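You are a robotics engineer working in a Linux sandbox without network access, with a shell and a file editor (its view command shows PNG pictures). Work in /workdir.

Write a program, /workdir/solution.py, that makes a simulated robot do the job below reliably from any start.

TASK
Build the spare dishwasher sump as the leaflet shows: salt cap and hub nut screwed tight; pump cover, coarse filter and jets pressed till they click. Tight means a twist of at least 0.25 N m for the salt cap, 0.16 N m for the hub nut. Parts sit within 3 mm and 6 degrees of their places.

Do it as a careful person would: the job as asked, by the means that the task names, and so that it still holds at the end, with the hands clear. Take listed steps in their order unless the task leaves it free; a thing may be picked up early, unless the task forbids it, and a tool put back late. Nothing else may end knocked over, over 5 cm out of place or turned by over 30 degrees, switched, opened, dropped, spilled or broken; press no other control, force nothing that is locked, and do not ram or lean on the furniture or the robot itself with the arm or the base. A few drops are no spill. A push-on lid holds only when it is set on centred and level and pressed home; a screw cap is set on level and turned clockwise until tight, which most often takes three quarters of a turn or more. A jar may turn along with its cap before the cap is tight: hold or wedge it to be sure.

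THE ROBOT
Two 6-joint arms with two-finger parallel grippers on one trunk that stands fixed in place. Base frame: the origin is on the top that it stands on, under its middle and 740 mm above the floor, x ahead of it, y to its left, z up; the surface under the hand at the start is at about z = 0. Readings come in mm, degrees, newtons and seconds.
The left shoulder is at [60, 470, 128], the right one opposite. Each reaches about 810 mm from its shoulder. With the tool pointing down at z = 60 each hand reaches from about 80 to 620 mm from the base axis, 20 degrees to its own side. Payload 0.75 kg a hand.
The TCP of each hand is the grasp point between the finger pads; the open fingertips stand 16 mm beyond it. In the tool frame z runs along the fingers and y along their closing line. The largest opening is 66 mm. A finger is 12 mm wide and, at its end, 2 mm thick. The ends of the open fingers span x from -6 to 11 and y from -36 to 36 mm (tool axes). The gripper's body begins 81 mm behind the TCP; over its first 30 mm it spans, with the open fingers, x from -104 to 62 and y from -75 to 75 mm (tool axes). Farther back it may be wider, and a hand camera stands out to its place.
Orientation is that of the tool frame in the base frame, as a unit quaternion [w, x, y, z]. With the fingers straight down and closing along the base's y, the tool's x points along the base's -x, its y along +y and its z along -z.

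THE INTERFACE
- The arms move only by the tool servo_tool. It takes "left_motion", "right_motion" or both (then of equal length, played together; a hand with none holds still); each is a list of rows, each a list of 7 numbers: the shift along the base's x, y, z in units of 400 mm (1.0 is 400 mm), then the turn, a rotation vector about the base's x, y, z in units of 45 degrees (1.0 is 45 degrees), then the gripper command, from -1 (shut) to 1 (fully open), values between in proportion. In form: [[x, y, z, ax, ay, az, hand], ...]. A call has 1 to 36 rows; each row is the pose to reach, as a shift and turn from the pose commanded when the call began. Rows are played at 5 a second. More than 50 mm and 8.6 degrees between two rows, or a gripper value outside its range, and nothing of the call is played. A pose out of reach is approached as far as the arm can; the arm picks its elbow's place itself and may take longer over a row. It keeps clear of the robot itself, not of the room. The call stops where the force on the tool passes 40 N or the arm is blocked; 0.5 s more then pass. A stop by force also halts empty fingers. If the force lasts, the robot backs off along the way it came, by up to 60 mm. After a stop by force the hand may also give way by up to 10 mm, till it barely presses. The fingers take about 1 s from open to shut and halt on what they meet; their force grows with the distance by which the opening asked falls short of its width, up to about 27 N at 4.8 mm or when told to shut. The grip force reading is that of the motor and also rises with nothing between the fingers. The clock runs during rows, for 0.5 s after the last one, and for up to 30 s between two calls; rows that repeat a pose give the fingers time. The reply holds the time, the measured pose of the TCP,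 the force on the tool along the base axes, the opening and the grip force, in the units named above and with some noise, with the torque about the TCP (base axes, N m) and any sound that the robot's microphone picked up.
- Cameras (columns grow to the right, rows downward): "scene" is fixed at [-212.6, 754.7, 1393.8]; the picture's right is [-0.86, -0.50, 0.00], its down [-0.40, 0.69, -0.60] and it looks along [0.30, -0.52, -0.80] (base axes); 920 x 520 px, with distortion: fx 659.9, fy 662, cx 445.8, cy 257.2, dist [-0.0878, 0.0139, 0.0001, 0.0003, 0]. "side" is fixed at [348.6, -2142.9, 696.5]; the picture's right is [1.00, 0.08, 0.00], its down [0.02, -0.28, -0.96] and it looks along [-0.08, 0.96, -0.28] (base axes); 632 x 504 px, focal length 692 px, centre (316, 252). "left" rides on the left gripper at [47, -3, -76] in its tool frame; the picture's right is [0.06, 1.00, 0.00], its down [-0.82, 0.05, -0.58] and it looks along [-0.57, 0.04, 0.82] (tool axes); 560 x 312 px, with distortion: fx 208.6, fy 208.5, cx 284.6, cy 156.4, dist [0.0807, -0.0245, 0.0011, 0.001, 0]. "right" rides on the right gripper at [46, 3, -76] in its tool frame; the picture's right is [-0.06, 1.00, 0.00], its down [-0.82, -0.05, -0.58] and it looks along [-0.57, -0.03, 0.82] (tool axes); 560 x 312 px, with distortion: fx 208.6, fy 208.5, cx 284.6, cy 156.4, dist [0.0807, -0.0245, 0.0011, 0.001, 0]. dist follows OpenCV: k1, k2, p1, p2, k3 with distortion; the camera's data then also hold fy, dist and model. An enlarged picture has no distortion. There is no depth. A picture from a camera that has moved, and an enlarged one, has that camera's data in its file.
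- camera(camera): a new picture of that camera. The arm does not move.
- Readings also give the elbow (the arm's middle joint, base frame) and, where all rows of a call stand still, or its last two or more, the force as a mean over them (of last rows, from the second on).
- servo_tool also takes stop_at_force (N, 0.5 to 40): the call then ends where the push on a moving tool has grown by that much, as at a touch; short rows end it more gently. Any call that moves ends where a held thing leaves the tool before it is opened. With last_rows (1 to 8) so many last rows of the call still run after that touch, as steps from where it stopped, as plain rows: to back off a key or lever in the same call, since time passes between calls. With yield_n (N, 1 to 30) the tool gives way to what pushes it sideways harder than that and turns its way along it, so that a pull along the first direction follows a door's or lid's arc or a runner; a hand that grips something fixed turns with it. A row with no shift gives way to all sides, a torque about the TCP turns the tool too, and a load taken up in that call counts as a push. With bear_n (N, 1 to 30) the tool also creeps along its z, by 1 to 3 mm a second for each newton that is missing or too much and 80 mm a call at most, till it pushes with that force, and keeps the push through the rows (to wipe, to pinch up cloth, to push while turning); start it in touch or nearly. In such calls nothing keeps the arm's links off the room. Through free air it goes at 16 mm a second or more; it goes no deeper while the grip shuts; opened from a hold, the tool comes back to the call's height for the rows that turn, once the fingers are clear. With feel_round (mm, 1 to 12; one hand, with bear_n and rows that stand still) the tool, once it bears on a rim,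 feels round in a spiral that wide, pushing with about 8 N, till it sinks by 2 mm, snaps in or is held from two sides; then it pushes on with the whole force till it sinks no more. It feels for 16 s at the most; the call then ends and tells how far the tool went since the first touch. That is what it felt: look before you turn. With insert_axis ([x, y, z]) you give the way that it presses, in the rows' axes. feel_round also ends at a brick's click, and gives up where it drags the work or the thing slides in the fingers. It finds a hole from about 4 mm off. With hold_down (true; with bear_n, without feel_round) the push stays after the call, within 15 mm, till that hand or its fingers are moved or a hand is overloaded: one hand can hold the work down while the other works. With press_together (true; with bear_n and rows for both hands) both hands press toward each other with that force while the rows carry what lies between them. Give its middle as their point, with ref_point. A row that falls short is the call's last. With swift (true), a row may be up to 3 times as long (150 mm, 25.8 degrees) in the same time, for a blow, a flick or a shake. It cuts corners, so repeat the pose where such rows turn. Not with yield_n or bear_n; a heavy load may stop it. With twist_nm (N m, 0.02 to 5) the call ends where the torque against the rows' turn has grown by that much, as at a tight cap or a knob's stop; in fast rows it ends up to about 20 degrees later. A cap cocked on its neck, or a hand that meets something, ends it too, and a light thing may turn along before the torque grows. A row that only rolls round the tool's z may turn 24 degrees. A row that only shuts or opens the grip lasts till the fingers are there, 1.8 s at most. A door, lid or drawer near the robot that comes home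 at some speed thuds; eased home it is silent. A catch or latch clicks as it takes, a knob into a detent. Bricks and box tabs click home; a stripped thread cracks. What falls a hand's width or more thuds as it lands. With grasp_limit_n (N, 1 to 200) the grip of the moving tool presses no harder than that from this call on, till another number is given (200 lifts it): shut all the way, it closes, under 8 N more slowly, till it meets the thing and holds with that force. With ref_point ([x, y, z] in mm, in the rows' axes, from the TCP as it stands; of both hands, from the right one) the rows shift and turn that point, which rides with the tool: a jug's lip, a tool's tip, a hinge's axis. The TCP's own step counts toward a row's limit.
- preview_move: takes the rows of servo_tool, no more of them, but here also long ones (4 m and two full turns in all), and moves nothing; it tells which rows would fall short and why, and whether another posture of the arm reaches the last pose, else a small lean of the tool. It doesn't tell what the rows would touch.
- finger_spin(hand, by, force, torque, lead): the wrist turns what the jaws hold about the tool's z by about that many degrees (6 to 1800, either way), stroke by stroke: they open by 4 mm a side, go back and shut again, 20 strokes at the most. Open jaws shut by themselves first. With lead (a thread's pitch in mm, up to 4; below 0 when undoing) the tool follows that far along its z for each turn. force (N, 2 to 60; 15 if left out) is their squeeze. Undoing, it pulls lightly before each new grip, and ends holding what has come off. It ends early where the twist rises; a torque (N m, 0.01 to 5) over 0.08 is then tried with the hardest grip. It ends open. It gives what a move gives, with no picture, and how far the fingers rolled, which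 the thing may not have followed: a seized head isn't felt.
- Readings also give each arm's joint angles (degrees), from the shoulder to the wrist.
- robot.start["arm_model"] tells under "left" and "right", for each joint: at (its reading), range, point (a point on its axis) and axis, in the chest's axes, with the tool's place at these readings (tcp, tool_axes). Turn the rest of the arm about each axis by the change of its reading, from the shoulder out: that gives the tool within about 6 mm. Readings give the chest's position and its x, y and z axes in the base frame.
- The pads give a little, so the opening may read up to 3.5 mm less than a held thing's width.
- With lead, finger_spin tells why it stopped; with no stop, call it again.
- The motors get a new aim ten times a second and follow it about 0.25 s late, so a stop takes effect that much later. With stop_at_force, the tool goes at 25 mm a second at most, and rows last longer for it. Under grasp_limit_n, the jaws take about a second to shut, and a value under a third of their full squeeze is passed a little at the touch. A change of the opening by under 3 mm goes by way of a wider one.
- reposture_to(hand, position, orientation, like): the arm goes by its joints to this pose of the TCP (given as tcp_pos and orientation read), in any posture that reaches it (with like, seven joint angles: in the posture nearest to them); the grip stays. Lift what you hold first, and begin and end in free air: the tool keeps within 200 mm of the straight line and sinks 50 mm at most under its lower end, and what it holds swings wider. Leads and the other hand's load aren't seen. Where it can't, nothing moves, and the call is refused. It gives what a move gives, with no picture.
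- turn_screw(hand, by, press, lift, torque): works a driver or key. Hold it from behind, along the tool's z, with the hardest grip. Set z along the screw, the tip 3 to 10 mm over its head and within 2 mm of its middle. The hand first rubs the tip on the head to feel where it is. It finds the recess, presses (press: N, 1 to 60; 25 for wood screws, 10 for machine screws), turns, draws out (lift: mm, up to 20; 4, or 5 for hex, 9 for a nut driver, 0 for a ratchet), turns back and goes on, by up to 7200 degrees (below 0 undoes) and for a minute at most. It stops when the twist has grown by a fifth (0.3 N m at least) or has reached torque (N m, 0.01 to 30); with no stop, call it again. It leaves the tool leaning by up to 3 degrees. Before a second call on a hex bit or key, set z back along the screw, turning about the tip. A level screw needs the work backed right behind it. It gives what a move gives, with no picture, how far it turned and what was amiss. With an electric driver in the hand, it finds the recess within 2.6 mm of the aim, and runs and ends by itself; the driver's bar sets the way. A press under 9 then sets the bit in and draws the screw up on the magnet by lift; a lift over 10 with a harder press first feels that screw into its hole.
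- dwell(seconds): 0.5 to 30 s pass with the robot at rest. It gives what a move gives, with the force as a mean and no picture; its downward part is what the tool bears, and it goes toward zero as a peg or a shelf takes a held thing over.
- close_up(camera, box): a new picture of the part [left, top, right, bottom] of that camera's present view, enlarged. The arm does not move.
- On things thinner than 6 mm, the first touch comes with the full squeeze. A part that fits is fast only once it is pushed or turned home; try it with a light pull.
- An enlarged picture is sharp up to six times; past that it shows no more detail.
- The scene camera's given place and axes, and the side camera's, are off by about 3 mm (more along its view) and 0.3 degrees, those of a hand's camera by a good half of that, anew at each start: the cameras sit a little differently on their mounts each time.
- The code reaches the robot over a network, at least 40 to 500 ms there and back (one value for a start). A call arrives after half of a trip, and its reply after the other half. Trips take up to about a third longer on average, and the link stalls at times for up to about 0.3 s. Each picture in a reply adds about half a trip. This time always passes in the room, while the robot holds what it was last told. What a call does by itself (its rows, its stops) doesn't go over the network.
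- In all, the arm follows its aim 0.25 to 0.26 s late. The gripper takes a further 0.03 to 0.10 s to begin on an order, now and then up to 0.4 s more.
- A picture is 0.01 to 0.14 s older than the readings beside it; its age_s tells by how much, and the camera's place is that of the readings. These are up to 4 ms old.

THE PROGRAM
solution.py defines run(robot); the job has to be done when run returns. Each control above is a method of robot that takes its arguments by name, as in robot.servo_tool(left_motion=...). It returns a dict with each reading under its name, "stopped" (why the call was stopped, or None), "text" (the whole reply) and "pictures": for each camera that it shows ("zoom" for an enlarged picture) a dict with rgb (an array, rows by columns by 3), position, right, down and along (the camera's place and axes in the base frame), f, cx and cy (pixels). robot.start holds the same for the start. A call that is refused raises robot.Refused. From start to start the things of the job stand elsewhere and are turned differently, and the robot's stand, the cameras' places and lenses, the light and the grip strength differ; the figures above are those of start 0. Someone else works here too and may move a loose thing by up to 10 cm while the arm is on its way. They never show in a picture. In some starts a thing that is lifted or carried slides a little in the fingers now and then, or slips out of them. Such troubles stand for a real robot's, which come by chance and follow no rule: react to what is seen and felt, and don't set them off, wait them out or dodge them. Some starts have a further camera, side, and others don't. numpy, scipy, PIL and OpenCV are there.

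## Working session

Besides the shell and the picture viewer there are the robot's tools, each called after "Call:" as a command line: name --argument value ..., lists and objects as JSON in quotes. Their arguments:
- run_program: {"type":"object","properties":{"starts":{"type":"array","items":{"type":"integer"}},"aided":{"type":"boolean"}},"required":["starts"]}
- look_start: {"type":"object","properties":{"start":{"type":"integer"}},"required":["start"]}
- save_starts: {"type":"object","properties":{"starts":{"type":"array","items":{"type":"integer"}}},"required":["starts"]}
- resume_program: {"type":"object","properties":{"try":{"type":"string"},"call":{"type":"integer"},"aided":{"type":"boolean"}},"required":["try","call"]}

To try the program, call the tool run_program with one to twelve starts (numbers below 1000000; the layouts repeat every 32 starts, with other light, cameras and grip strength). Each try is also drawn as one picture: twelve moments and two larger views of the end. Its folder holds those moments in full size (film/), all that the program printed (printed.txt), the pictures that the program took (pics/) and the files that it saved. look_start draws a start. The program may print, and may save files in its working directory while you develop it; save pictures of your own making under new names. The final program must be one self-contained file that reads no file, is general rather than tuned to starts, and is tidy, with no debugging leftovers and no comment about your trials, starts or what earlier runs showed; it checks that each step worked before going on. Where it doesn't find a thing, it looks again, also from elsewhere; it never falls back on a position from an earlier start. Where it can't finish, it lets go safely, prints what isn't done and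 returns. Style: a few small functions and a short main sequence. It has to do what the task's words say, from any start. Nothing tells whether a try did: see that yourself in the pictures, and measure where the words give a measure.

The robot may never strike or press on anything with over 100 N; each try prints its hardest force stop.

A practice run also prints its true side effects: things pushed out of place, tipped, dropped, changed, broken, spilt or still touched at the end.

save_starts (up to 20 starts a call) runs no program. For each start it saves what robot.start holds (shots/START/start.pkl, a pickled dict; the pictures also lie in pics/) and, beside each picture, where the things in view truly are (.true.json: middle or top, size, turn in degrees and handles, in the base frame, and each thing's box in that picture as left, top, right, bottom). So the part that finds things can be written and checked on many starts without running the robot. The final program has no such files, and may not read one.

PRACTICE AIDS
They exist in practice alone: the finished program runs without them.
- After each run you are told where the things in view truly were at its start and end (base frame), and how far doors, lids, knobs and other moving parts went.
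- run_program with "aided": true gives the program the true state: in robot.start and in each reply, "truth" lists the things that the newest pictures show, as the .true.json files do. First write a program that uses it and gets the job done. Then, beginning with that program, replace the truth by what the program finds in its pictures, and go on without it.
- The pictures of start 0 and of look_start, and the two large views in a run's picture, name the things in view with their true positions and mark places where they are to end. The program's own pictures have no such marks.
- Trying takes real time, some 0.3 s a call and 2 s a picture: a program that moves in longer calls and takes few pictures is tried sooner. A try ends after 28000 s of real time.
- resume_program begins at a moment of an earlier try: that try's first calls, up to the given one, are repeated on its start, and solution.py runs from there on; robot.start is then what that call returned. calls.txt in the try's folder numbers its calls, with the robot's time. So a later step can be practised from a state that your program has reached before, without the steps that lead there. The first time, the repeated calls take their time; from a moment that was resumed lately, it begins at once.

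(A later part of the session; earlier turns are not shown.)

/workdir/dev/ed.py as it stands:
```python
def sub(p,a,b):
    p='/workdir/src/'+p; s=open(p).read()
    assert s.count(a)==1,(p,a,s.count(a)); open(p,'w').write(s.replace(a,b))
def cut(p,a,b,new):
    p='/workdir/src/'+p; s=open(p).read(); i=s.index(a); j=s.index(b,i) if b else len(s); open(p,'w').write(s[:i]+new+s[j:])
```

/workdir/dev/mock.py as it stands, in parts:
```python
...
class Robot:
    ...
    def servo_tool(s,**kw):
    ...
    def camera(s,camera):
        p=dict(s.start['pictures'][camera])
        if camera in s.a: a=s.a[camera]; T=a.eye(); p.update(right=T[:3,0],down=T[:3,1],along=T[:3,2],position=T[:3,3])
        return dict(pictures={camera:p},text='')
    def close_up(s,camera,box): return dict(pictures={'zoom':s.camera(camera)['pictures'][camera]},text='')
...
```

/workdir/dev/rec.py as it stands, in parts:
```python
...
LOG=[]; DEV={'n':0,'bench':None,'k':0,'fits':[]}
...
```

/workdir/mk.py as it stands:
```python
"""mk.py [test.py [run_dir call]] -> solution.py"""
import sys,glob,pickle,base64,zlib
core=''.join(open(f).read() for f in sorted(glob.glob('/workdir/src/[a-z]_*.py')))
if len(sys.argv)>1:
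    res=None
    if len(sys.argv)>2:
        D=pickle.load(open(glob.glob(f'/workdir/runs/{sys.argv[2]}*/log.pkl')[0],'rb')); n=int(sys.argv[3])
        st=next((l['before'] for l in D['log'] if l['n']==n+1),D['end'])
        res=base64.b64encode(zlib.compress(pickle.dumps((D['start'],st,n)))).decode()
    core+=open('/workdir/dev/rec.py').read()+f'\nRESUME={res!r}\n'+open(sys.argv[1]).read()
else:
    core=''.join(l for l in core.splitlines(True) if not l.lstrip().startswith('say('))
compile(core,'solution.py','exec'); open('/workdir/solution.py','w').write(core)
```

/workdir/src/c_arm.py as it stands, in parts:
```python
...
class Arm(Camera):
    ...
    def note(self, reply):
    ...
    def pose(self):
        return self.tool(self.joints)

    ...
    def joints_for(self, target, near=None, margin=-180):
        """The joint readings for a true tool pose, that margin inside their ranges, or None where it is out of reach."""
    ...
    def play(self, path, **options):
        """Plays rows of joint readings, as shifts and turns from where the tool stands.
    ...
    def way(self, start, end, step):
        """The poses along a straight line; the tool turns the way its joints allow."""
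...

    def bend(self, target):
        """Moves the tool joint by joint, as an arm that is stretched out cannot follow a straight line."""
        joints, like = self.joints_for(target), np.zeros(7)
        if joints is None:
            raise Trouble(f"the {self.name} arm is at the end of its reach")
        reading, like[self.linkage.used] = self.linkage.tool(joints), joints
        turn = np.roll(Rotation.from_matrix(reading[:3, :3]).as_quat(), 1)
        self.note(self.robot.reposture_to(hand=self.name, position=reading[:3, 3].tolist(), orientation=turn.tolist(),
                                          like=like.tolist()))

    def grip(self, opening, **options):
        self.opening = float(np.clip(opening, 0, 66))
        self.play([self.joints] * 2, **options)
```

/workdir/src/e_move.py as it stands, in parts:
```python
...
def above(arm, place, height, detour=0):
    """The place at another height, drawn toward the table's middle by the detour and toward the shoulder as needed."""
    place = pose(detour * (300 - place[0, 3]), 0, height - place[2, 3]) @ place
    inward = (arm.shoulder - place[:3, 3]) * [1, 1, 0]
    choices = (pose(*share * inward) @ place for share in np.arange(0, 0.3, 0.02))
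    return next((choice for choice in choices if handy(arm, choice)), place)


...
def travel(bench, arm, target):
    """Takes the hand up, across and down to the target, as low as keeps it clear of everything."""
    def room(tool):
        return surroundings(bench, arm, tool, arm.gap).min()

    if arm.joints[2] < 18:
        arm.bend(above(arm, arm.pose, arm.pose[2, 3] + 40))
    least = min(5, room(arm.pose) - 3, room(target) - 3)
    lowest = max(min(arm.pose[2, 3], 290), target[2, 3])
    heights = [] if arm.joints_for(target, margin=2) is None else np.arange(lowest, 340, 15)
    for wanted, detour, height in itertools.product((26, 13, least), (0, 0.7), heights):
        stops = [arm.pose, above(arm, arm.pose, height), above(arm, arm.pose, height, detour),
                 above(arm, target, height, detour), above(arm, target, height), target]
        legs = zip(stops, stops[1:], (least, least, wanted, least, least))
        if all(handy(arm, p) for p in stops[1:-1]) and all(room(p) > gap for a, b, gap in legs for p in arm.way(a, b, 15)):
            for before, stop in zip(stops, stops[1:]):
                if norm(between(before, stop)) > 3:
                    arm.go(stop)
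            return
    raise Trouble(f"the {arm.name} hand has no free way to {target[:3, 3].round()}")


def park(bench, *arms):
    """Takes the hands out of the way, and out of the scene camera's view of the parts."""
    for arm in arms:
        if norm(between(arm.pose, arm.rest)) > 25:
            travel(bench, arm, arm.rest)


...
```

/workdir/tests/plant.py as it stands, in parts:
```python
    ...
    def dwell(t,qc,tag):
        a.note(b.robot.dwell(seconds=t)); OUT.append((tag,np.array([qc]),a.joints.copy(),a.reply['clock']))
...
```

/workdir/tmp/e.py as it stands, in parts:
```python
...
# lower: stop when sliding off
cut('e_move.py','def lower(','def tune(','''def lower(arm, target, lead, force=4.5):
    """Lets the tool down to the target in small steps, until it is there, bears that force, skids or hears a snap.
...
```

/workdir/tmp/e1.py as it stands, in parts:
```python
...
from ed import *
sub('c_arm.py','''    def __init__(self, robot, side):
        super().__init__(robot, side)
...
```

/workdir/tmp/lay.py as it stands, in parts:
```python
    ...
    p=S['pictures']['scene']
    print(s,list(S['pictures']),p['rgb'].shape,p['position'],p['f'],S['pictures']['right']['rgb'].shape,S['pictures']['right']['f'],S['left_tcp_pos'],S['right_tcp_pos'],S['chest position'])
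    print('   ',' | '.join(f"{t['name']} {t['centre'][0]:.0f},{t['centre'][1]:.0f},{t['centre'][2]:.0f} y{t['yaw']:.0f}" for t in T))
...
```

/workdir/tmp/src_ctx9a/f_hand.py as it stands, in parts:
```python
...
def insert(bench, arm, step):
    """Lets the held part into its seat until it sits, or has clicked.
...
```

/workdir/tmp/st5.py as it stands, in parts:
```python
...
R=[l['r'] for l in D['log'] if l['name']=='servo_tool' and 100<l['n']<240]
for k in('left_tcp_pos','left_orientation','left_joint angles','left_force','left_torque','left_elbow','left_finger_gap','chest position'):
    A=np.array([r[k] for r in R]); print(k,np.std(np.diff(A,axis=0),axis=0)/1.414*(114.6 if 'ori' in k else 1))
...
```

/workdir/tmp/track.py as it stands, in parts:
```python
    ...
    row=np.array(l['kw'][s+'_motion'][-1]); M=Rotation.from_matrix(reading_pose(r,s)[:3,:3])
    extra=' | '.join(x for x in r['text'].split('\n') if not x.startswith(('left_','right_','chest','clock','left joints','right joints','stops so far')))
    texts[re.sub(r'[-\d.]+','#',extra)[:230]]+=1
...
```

Call:
run_program --starts '[2022]'

```text
start 2022: the program ran to its end; ended at 8 s after 6 calls; force stops 0; side effects: none; picture: runs/038_start2022/film.png
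truly, at the start (base frame, mm): sump base middle [329.0, -83.0, 66.0], turned -90.0 degrees; pump impeller middle [200.0, -296.0, 14.0], turned -85.0 degrees; fine filter middle [196.0, 92.0, 25.0], turned -83.0 degrees; flat sieve middle [358.0, 184.0, 8.0], turned -101.0 degrees; salt seal middle [425.0, -274.0, 4.0], turned -88.0 degrees; thrust ring middle [302.0, -282.0, 5.0], turned -85.0 degrees; spray arm middle [189.0, -91.0, 12.0], turned -94.0 degrees; hub washer middle [446.0, -184.0, 4.0], turned -92.0 degrees; pump cover middle [178.0, -371.0, 14.0], turned -79.0 degrees; coarse filter middle [228.0, 208.0, 32.0], turned -94.0 degrees; salt cap middle [521.0, -394.0, 10.0], turned -94.0 degrees; hub nut middle [460.0, 103.0, 10.0], turned -87.0 degrees; blue jet middle [246.0, -376.0, 8.0], turned -88.0 degrees; blue jet middle [269.0, -328.0, 8.0], turned -67.0 degrees; blue jet middle [366.0, -296.0, 8.0], turned -70.0 degrees; blue jet middle [319.0, -337.0, 8.0], turned -103.0 degrees
truly, at the end (base frame, mm): sump base middle [329.0, -83.0, 66.0], turned -90.0 degrees; pump impeller middle [200.0, -296.0, 14.0], turned -85.0 degrees; fine filter middle [196.0, 92.0, 25.0], turned -83.0 degrees; flat sieve middle [358.0, 184.0, 8.0], turned -101.0 degrees; salt seal middle [425.0, -274.0, 4.0], turned -88.0 degrees; thrust ring middle [302.0, -282.0, 5.0], turned -85.0 degrees; spray arm middle [189.0, -91.0, 12.0], turned -94.0 degrees; hub washer middle [446.0, -184.0, 4.0], turned -92.0 degrees; pump cover middle [178.0, -371.0, 14.0], turned -79.0 degrees; coarse filter middle [228.0, 208.0, 32.0], turned -94.0 degrees; salt cap middle [521.0, -394.0, 10.0], turned -94.0 degrees; hub nut middle [460.0, 103.0, 10.0], turned -87.0 degrees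; blue jet middle [246.0, -376.0, 8.0], turned -88.0 degrees; blue jet middle [269.0, -328.0, 8.0], turned -67.0 degrees; blue jet middle [366.0, -296.0, 8.0], turned -70.0 degrees; blue jet middle [319.0, -337.0, 8.0], turned -103.0 degrees
start 3.6 [64.2, 50.6, 0.0, 8.3, -0.1, 121.7, 64.0] [288.3, -2.2, 228.1] ["right joints allow a turn about the tool's z of: [160.0, -180.0]"]
[ 64.23  19.83  55.12  -0.06 105.54  63.94]
bend0.15 5.3 [64.3, 51.7, 0.0, 2.0, -0.1, 125.6, 64.0] [284.8, 4.8, 245.3] []
[64.24  2.36 79.47 -0.06 98.66 63.95]
bend0.30 6.7 [64.3, 51.7, 0.0, 1.9, -0.1, 125.6, 64.0] [284.8, 4.7, 245.4] []
[ 64.25 -17.59 100.71  -0.06  97.38  63.97]
bend0.50 8.0 [64.3, 51.7, 0.0, 1.9, -0.1, 125.6, 64.0] [284.8, 4.6, 245.4] []
calls 6 cpu 0
```

```bash
cd /workdir && cat > tests/park.py <<'E'
def test(b):
    a=b.arms[1]
    def show(tag):
        r=a.reply; print(tag,r['clock'],r['left_joint angles'],r['left_tcp_pos'],[x for x in r['text'].split('\n') if not x.startswith(('left_','right_','chest','clock','left joints','right joints'))])
    def move(d,n=3,turn=(0,0,0)):
        a.note(b.robot.servo_tool(left_motion=[[*(np.array(d)*k/n/400),*(np.array(turn)*k/n/45),1] for k in list(range(1,n+1))+[n]]))
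    park(b,b.arms[0]); a.note(b.arms[0].reply); show('start')
    out=(a.pose[:3,3]+[0,0,185]-a.shoulder); out/=norm(out); print(out)
    print(b.robot.preview_move(left_motion=[[*(-out*100/400),0,0,0,1]])['text'][-400:])
    for far in 10,40,90:
        move(out*far); show('out%d'%far)
        move(-out*(far+30)*[1,1,0],4); show('in')
        if a.joints[2]>20 and a.reply['left_joint angles'][3]>20: return
    for pos,like in (([200,200,260],[64,0,0,80,0,100,64]),([305,615,255],[-30,-14,0,100,0,94,-30]),([305,615,255],None)):
        try: a.note(b.robot.reposture_to(hand='left',position=pos,orientation=[0,0,1,0],**(dict(like=like) if like else {}))); show('rep')
        except Exception as e: print(repr(e))
        if a.reply['left_joint angles'][3]>20: return
E
python3 mk.py tests/park.py
```

```text
(no output)
```

Call:
run_program --starts '[2022]'

```text
start 2022: the program ran to its end; ended at 13 s after 10 calls; force stops 0; side effects: none; picture: runs/039_start2022/film.png
truly, at the start (base frame, mm): sump base middle [329.0, -83.0, 66.0], turned -90.0 degrees; pump impeller middle [200.0, -296.0, 14.0], turned -85.0 degrees; fine filter middle [196.0, 92.0, 25.0], turned -83.0 degrees; flat sieve middle [358.0, 184.0, 8.0], turned -101.0 degrees; salt seal middle [425.0, -274.0, 4.0], turned -88.0 degrees; thrust ring middle [302.0, -282.0, 5.0], turned -85.0 degrees; spray arm middle [189.0, -91.0, 12.0], turned -94.0 degrees; hub washer middle [446.0, -184.0, 4.0], turned -92.0 degrees; pump cover middle [178.0, -371.0, 14.0], turned -79.0 degrees; coarse filter middle [228.0, 208.0, 32.0], turned -94.0 degrees; salt cap middle [521.0, -394.0, 10.0], turned -94.0 degrees; hub nut middle [460.0, 103.0, 10.0], turned -87.0 degrees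; blue jet middle [246.0, -376.0, 8.0], turned -88.0 degrees; blue jet middle [269.0, -328.0, 8.0], turned -67.0 degrees; blue jet middle [366.0, -296.0, 8.0], turned -70.0 degrees; blue jet middle [319.0, -337.0, 8.0], turned -103.0 degrees
truly, at the end (base frame, mm): sump base middle [329.0, -83.0, 66.0], turned -90.0 degrees; pump impeller middle [200.0, -296.0, 14.0], turned -85.0 degrees; fine filter middle [196.0, 92.0, 25.0], turned -83.0 degrees; flat sieve middle [358.0, 184.0, 8.0], turned -101.0 degrees; salt seal middle [425.0, -274.0, 4.0], turned -88.0 degrees; thrust ring middle [302.0, -282.0, 5.0], turned -85.0 degrees; spray arm middle [189.0, -91.0, 12.0], turned -94.0 degrees; hub washer middle [446.0, -184.0, 4.0], turned -92.0 degrees; pump cover middle [178.0, -371.0, 14.0], turned -79.0 degrees; coarse filter middle [228.0, 208.0, 32.0], turned -94.0 degrees; salt cap middle [521.0, -394.0, 10.0], turned -94.0 degrees; hub nut middle [460.0, 103.0, 10.0], turned -87.0 degrees; blue jet middle [246.0, -376.0, 8.0], turned -88.0 degrees; blue jet middle [269.0, -328.0, 8.0], turned -67.0 degrees; blue jet middle [366.0, -296.0, 8.0], turned -70.0 degrees; blue jet middle [319.0, -337.0, 8.0], turned -103.0 degrees
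start 3.6 [64.2, 50.6, 0.0, 8.2, -0.1, 121.7, 64.0] [288.3, -2.2, 228.1] []
[ 0.38 -0.79  0.48]
every row is in reach
out10 4.7 [64.2, 51.4, 0.0, 6.6, -0.1, 122.6, 63.9] [288.2, -1.8, 227.8] ['left hand out of reach, approached as far as the arm can: row 1 (row 1: the arm is stretched; short by 3.0 mm and 0.0 degrees)']
in 6.4 [64.2, 53.4, 0.0, 2.0, -0.1, 125.6, 64.0] [286.3, 2.0, 229.4] []
out40 7.7 [64.3, 51.6, 0.0, 5.8, -0.1, 124.3, 64.0] [285.9, 2.6, 229.6] ['left hand out of reach, approached as far as the arm can: row 3 (row 3: the arm is stretched; short by 10.0 mm and 0.0 degrees)']
in 9.4 [64.3, 52.0, 0.0, 2.0, -0.1, 125.6, 64.0] [285.1, 4.4, 242.7] []
out90 10.8 [64.3, 48.3, 0.0, 6.7, -0.1, 125.6, 64.0] [280.5, 12.9, 255.3] ['left hand out of reach, approached as far as the arm can: row 2 (row 2: the arm is stretched; short by 8.0 mm and 0.0 degrees)']
in 12.6 [64.6, 8.8, 0.0, 72.0, -0.1, 100.3, 64.3] [231.0, 111.5, 263.4] []
calls 10 cpu 0
```

```bash
cd /workdir && python3 - <<'E'
import sys; sys.path.insert(0,'/workdir/dev')
from ed import *
cut('c_arm.py','    def bend(self, target):','    def grip(self','''    def bend(self):
        """Bends an arm that is stretched out. With the wrist at the end of its range, the elbow gives the right way."""
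        start = np.r_[self.joints[:4], self.linkage.limits[4, 1] - 0.5, self.joints[5]]
        self.play(np.linspace(start, start + [0, -20, 34, 0, 0, 0], 12))

''')
sub('e_move.py','''    if arm.joints[2] < 18:
        arm.bend(above(arm, arm.pose, arm.pose[2, 3] + 40))
''','''    if arm.joints[2] < 15:
        arm.bend()
''')
E
cat > tests/park.py <<'E'
def test(b):
    a=b.arms[1]
    def show(tag):
        r=a.reply; print(tag,r['clock'],r['left_joint angles'],r['left_tcp_pos'],[x for x in r['text'].split('\n') if not x.startswith(('left_','right_','chest','clock','left joints','right joints'))])
    park(b,b.arms[0]); a.note(b.arms[0].reply); show('start'); p0=a.pose
    if a.joints[2]<12:
        a.play([a.joints_for(above(a,a.pose,a.pose[2,3]+5))]*3); show('stuck')
    for k in range(3):
        a.bend(); show('bend')
        if a.joints[2]>20: break
    park(b,a); show('parked')
E
python3 mk.py tests/park.py
```

```text
(no output)
```

Call:
run_program --starts '[2022]'

```text
start 2022: the program ran to its end; ended at 15 s after 10 calls; force stops 0; side effects: none; picture: runs/040_start2022/film.png
truly, at the start (base frame, mm): sump base middle [329.0, -83.0, 66.0], turned -90.0 degrees; pump impeller middle [200.0, -296.0, 14.0], turned -85.0 degrees; fine filter middle [196.0, 92.0, 25.0], turned -83.0 degrees; flat sieve middle [358.0, 184.0, 8.0], turned -101.0 degrees; salt seal middle [425.0, -274.0, 4.0], turned -88.0 degrees; thrust ring middle [302.0, -282.0, 5.0], turned -85.0 degrees; spray arm middle [189.0, -91.0, 12.0], turned -94.0 degrees; hub washer middle [446.0, -184.0, 4.0], turned -92.0 degrees; pump cover middle [178.0, -371.0, 14.0], turned -79.0 degrees; coarse filter middle [228.0, 208.0, 32.0], turned -94.0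 degrees; salt cap middle [521.0, -394.0, 10.0], turned -94.0 degrees; hub nut middle [460.0, 103.0, 10.0], turned -87.0 degrees; blue jet middle [246.0, -376.0, 8.0], turned -88.0 degrees; blue jet middle [269.0, -328.0, 8.0], turned -67.0 degrees; blue jet middle [366.0, -296.0, 8.0], turned -70.0 degrees; blue jet middle [319.0, -337.0, 8.0], turned -103.0 degrees
truly, at the end (base frame, mm): sump base middle [329.0, -83.0, 66.0], turned -90.0 degrees; pump impeller middle [200.0, -296.0, 14.0], turned -85.0 degrees; fine filter middle [196.0, 92.0, 25.0], turned -83.0 degrees; flat sieve middle [358.0, 184.0, 8.0], turned -101.0 degrees; salt seal middle [425.0, -274.0, 4.0], turned -88.0 degrees; thrust ring middle [302.0, -282.0, 5.0], turned -85.0 degrees; spray arm middle [189.0, -91.0, 12.0], turned -94.0 degrees; hub washer middle [446.0, -184.0, 4.0], turned -92.0 degrees; pump cover middle [178.0, -371.0, 14.0], turned -79.0 degrees; coarse filter middle [228.0, 208.0, 32.0], turned -94.0 degrees; salt cap middle [521.0, -394.0, 10.0], turned -94.0 degrees; hub nut middle [460.0, 103.0, 10.0], turned -87.0 degrees; blue jet middle [246.0, -376.0, 8.0], turned -88.0 degrees; blue jet middle [269.0, -328.0, 8.0], turned -67.0 degrees; blue jet middle [366.0, -296.0, 8.0], turned -70.0 degrees; blue jet middle [319.0, -337.0, 8.0], turned -103.0 degrees
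start 3.6 [64.2, 50.6, 0.0, 8.2, -0.1, 121.7, 64.0] [288.3, -2.2, 228.1] []
stuck 5.0 [64.2, 53.0, 0.0, 2.0, -0.1, 125.6, 64.0] [286.0, 2.7, 233.2] []
bend 8.1 [64.3, 53.0, 0.0, 1.9, -0.1, 125.6, 64.0] [286.0, 2.6, 233.4] []
bend 9.8 [64.3, 53.1, 0.0, 1.8, -0.1, 125.6, 64.0] [286.0, 2.6, 233.6] ['left hand out of reach, approached as far as the arm can: row 5 (row 5: joint 5 at its end (1 is at the shoulder); short by 5.0 mm and 1.0 degrees)']
bend 11.0 [64.3, 53.1, 0.0, 1.8, -0.1, 125.6, 64.0] [286.1, 2.5, 233.7] ['left hand out of reach, approached as far as the arm can: row 3 (row 3: joint 5 at its end (1 is at the shoulder); short by 7.0 mm and 2.0 degrees)']
solution.py", line 520, in go
    raise Trouble(f"the {self.name} hand was stopped on its way to {target[:3, 3].round()}")
<run_path>.Trouble: the left hand was stopped on its way to [305. 615. 255.]

calls 10 cpu 1
```

```bash
cd /workdir && python3 - <<'E'
import sys; sys.path.insert(0,'/workdir/dev')
from ed import *
cut('c_arm.py','    def bend(self):','    def grip(self','''    def bend(self):
        """Bends an arm that is stretched out. With the wrist at the end of its range, the elbow gives the right way."""
        straight = self.joints + np.array([0, -0.6, 1, 0, 0, 0]) * (11 - self.joints[2])
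        straight[4] = self.linkage.limits[4, 1]
        for joints in straight, straight + [0, -25, 40, 0, -6, 0]:
            self.play(np.linspace(self.joints, joints, 8)[1:].tolist() + 3 * [joints])

''')
E
cat > tests/park.py <<'E'
def test(b):
    a=b.arms[1]
    def show(tag):
        for l in LOG[-2:]:
            r=l['r']; print(tag,r['clock'],r['left_joint angles'],r['left_tcp_pos'],[x for x in r['text'].split('\n') if not x.startswith(('left_','right_','chest','clock','left joints','right joints'))])
    park(b,b.arms[0]); a.note(b.arms[0].reply); show('start'); p0=a.pose
    for k in range(3):
        a.bend(); show('bend')
        if a.joints[2]>20: break
    park(b,a); show('parked')
E
python3 mk.py tests/park.py
```

```text
(no output)
```

Call:
run_program --starts '[2022]'

```text
start 2022: the program ran to its end; ended at 14 s after 7 calls; force stops 0; side effects: none; picture: runs/041_start2022/film.png
truly, at the start (base frame, mm): sump base middle [329.0, -83.0, 66.0], turned -90.0 degrees; pump impeller middle [200.0, -296.0, 14.0], turned -85.0 degrees; fine filter middle [196.0, 92.0, 25.0], turned -83.0 degrees; flat sieve middle [358.0, 184.0, 8.0], turned -101.0 degrees; salt seal middle [425.0, -274.0, 4.0], turned -88.0 degrees; thrust ring middle [302.0, -282.0, 5.0], turned -85.0 degrees; spray arm middle [189.0, -91.0, 12.0], turned -94.0 degrees; hub washer middle [446.0, -184.0, 4.0], turned -92.0 degrees; pump cover middle [178.0, -371.0, 14.0], turned -79.0 degrees; coarse filter middle [228.0, 208.0, 32.0], turned -94.0 degrees; salt cap middle [521.0, -394.0, 10.0], turned -94.0 degrees; hub nut middle [460.0, 103.0, 10.0], turned -87.0 degrees; blue jet middle [246.0, -376.0, 8.0], turned -88.0 degrees; blue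 jet middle [269.0, -328.0, 8.0], turned -67.0 degrees; blue jet middle [366.0, -296.0, 8.0], turned -70.0 degrees; blue jet middle [319.0, -337.0, 8.0], turned -103.0 degrees
truly, at the end (base frame, mm): sump base middle [329.0, -83.0, 66.0], turned -90.0 degrees; pump impeller middle [200.0, -296.0, 14.0], turned -85.0 degrees; fine filter middle [196.0, 92.0, 25.0], turned -83.0 degrees; flat sieve middle [358.0, 184.0, 8.0], turned -101.0 degrees; salt seal middle [425.0, -274.0, 4.0], turned -88.0 degrees; thrust ring middle [302.0, -282.0, 5.0], turned -85.0 degrees; spray arm middle [189.0, -91.0, 12.0], turned -94.0 degrees; hub washer middle [446.0, -184.0, 4.0], turned -92.0 degrees; pump cover middle [178.0, -371.0, 14.0], turned -79.0 degrees; coarse filter middle [228.0, 208.0, 32.0], turned -94.0 degrees; salt cap middle [521.0, -394.0, 10.0], turned -94.0 degrees; hub nut middle [460.0, 103.0, 10.0], turned -87.0 degrees; blue jet middle [246.0, -376.0, 8.0], turned -88.0 degrees; blue jet middle [269.0, -328.0, 8.0], turned -67.0 degrees; blue jet middle [366.0, -296.0, 8.0], turned -70.0 degrees; blue jet middle [319.0, -337.0, 8.0], turned -103.0 degrees
start 2.4 [64.2, 50.6, 0.0, 8.3, -0.1, 121.6, 64.0] [288.4, -2.2, 228.0] []
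start 3.5 [64.2, 50.6, 0.0, 8.2, -0.1, 121.7, 64.0] [288.3, -2.2, 228.1] []
bend 6.2 [64.2, 51.3, 0.0, 8.9, 0.0, 125.6, 64.0] [282.6, 9.4, 219.5] []
bend 8.9 [64.4, 23.8, 0.0, 50.0, 0.0, 122.0, 64.3] [236.9, 101.0, 270.5] []
parked 12.9 [-32.1, -13.1, 0.0, 94.7, 1.5, 99.7, -31.9] [302.1, 615.4, 277.5] []
parked 14.0 [-30.9, -13.1, 0.0, 98.9, 0.1, 94.2, -31.1] [308.3, 618.1, 255.7] []
calls 7 cpu 0
```

```bash
cd /workdir && python3 - <<'E'
import sys; sys.path.insert(0,'/workdir/dev')
from ed import *
cut('c_arm.py','    def bend(self):','    def grip(self','''    def bend(self):
        """Bends an arm that is stretched out. With the wrist at the end of its range, the elbow gives the right way."""
        straight = self.joints + np.array([0, -0.6, 1, 0, 0, 0]) * max(0, 11 - self.joints[2])
        straight[4] = self.linkage.limits[4, 1]
        for joints in straight, straight + [0, -25, 40, 0, -6, 0]:
            self.play(np.linspace(self.joints, joints, 8)[1:].tolist() + 3 * [joints])

''')
sub('e_move.py','if arm.joints[2] < 15:','if arm.joints[2] < 17:')
E
paste <(sed -n 225,275p runs/033_start2023/calls.txt) <(sed -n 225,275p runs/035_start2023/calls.txt); ls runs/033_start2023/pics | sort -n | sed -n '45,75p' | tr '\n' ' '
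```

```text
225 395.8 s servo_tool	225 391.3 s servo_tool
226 397.0 s servo_tool	226 392.4 s servo_tool
227 401.2 s servo_tool	227 393.6 s servo_tool
228 402.6 s servo_tool	228 394.7 s servo_tool
229 404.8 s servo_tool	229 395.9 s servo_tool
230 405.1 s camera	230 397.1 s servo_tool
231 406.2 s close_up	231 398.2 s servo_tool
232 412.4 s servo_tool	232 399.5 s servo_tool
233 420.0 s servo_tool	233 400.7 s servo_tool
234 423.4 s servo_tool	234 401.9 s servo_tool
235 429.8 s servo_tool	235 403.1 s servo_tool
236 433.8 s servo_tool	236 404.4 s servo_tool
237 435.2 s servo_tool	237 405.5 s servo_tool
238 436.8 s servo_tool	238 413.6 s servo_tool
239 456.1 s servo_tool	239 415.0 s servo_tool
240 459.2 s servo_tool	240 417.0 s servo_tool
241 463.6 s servo_tool	241 417.2 s camera
242 465.4 s servo_tool	242 418.2 s close_up
243 467.1 s servo_tool	243 423.8 s servo_tool
244 467.4 s close_up	244 431.1 s servo_tool
245 469.2 s servo_tool	245 434.2 s servo_tool
246 470.6 s servo_tool	246 439.5 s servo_tool
247 470.9 s close_up	247 444.5 s servo_tool
248 472.4 s servo_tool	248 445.9 s servo_tool
249 473.6 s servo_tool	249 447.7 s servo_tool
250 474.8 s servo_tool	250 465.1 s servo_tool
251 476.0 s servo_tool	251 467.6 s servo_tool
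252 477.1 s servo_tool	252 472.1 s servo_tool
253 478.3 s servo_tool	253 473.9 s servo_tool
254 479.5 s servo_tool	254 475.7 s servo_tool
255 479.7 s close_up	255 475.9 s close_up
256 481.6 s servo_tool	256 477.7 s servo_tool
257 483.8 s servo_tool	257 479.1 s servo_tool
258 485.6 s servo_tool	258 479.3 s close_up
259 487.6 s servo_tool	259 480.9 s servo_tool
260 490.4 s servo_tool	260 482.0 s servo_tool
261 492.1 s servo_tool	261 483.2 s servo_tool
262 496.8 s servo_tool	262 484.4 s servo_tool
263 498.0 s servo_tool	263 485.6 s servo_tool
264 498.2 s close_up	264 486.8 s servo_tool
265 504.2 s servo_tool	265 487.9 s servo_tool
266 505.4 s servo_tool	266 489.1 s servo_tool
267 505.6 s close_up	267 489.3 s close_up
268 508.9 s servo_tool	268 491.2 s servo_tool
269 509.2 s close_up	269 492.6 s servo_tool
270 512.5 s servo_tool	270 497.7 s servo_tool
271 512.8 s close_up	271 499.5 s servo_tool
272 515.7 s servo_tool	272 503.3 s servo_tool
273 519.5 s servo_tool	273 504.6 s servo_tool
274 521.8 s servo_tool	274 505.7 s servo_tool
275 525.2 s servo_tool	275 506.0 s camera
100_zoom.json 100_zoom.png 103_zoom.json 103_zoom.png 116_zoom.json 116_zoom.png 123_right.json 123_right.png 124_zoom.json 124_zoom.png 138_right.json 138_right.png 139_zoom.json 139_zoom.png 146_zoom.json 146_zoom.png 149_zoom.json 149_zoom.png 161_zoom.json 161_zoom.png 168_left.json 168_left.png 169_zoom.json 169_zoom.png 187_left.json 187_left.png 188_zoom.json 188_zoom.png 193_zoom.json 193_zoom.png 196_zoom.json 
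```

```bash
cd /workdir && cat > solution.py <<'E'
def run(robot):
    print(robot.start['text'])
    robot.camera(camera='left')
    robot.close_up(camera='scene', box=[480,270,700,400])
    r=robot.dwell(seconds=2); print(r['text'])
    robot.camera(camera='left')
E
```

```text
(no output)
```

Call:
resume_program --try "033_start2023" --call 257

```text
start 2023: the program ran to its end; ended at 488 s after 4 calls; force stops 0; side effects: none; picture: runs/042_start2023/film.png
truly, at the start (base frame, mm): sump base middle [368.0, -94.0, 66.0], turned -86.0 degrees; pump impeller middle [222.0, -276.0, 14.0], turned -67.0 degrees; fine filter middle [227.0, 117.0, 25.0], turned -95.0 degrees; flat sieve middle [382.0, 196.0, 8.0], turned -76.0 degrees; salt seal middle [445.0, -290.0, 4.0], turned -90.0 degrees; thrust ring middle [286.0, -293.0, 5.0], turned -86.0 degrees; spray arm middle [163.0, -92.0, 12.0], turned -87.0 degrees; hub washer middle [375.0, -289.0, 4.0], turned -83.0 degrees; pump cover middle [86.0, -315.0, 14.0], turned -128.0 degrees; coarse filter middle [125.0, 110.0, 32.0], turned -108.0 degrees; salt cap middle [558.0, -371.0, 10.0], turned -90.0 degrees; hub nut middle [360.0, 91.0, 10.0], turned -102.0 degrees; blue jet middle [331.0, -295.0, 8.0], turned -72.0 degrees; blue jet middle [156.0, -372.0, 8.0], turned -81.0 degrees; blue jet middle [204.0, -330.0, 8.0], turned -99.0 degrees; blue jet middle [308.0, -423.0, 8.0], turned -68.0 degrees
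truly, at the end (base frame, mm): sump base middle [368.0, -94.0, 66.0], turned -86.0 degrees; pump impeller middle [330.0, -172.0, 24.0], turned -92.0 degrees; fine filter middle [342.0, -11.0, 35.0], turned 134.0 degrees; flat sieve middle [341.0, -12.0, 48.0], turned 47.0 degrees; salt seal middle [445.0, -290.0, 4.0], turned -90.0 degrees; thrust ring middle [286.0, -293.0, 5.0], turned -86.0 degrees; spray arm middle [163.0, -92.0, 12.0], turned -87.0 degrees; hub washer middle [375.0, -289.0, 4.0], turned -83.0 degrees; pump cover middle [329.0, -173.0, 47.0], turned -153.0 degrees; coarse filter middle [167.0, 89.0, 24.0], turned -120.0 degrees; salt cap middle [558.0, -371.0, 10.0], turned -90.0 degrees; hub nut middle [360.0, 91.0, 10.0], turned -102.0 degrees; blue jet middle [331.0, -295.0, 8.0], turned -72.0 degrees; blue jet middle [156.0, -372.0, 8.0], turned -81.0 degrees; blue jet middle [204.0, -330.0, 8.0], turned -99.0 degrees; blue jet middle [308.0, -423.0, 8.0], turned -68.0 degrees
clock: 483.8
left_tcp_pos: [123.9, 118.4, 97.0]
left_orientation: [-0.118, 0.76, 0.635, 0.069]
left_force: [0.5, -3.2, 0.6]
left_torque: [0.21, -0.04, -0.01]
left_finger_gap: 0.0
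left_gripper_force: 18.7
left_joint angles: [79.8, 14.7, 0.0, 97.5, -0.1, 83.5, -20.5]
left_elbow: [83.4, 337.1, 403.7]
right_tcp_pos: [277.5, -417.1, 275.4]
right_orientation: [0.002, -0.002, 1.0, -0.008]
right_force: [-0.3, -0.5, -1.1]
right_torque: [0.04, -0.03, 0.01]
right_finger_gap: 65.8
right_gripper_force: 0.0
right_joint angles: [14.5, -24.8, 0.0, 105.3, -0.9, 99.6, 14.1]
right_elbow: [-12.2, -490.4, 426.0]
left joints allow a turn about the tool's z of: [150.0, -190.0]
chest position: [0.0, 0.0, 127.8]
chest axes: [[1.0, 0.0, 0.0], [0.0, 1.0, 0.0], [0.0, 0.0, 1.0]]
stopped in row 3 (left hand): the held thing left the tool; the commanded pose is now the measured one
clock: 487.4
left_tcp_pos: [123.8, 118.5, 97.0]
left_orientation: [-0.119, 0.76, 0.635, 0.069]
left_force: [0.7, -1.5, 0.1]
left_mean force: [0.42, -2.28, 0.47]
left_torque: [0.13, -0.05, -0.06]
left_finger_gap: 0.0
left_gripper_force: 18.4
left_joint angles: [79.8, 14.7, 0.0, 97.5, -0.1, 83.5, -20.5]
left_elbow: [83.4, 337.1, 403.7]
right_tcp_pos: [277.5, -417.1, 275.4]
right_orientation: [0.002, -0.002, 1.0, -0.008]
right_force: [-1.0, 0.0, -0.5]
right_mean force: [-0.43, 0.03, -0.03]
right_torque: [-0.01, -0.03, -0.02]
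right_finger_gap: 65.8
right_gripper_force: 0.1
right_joint angles: [14.5, -24.8, 0.0, 105.3, -0.9, 99.6, 14.1]
right_elbow: [-7.1, -487.9, 425.8]
chest position: [0.0, 0.0, 127.8]
chest axes: [[1.0, 0.0, 0.0], [0.0, 1.0, 0.0], [0.0, 0.0, 1.0]]
```

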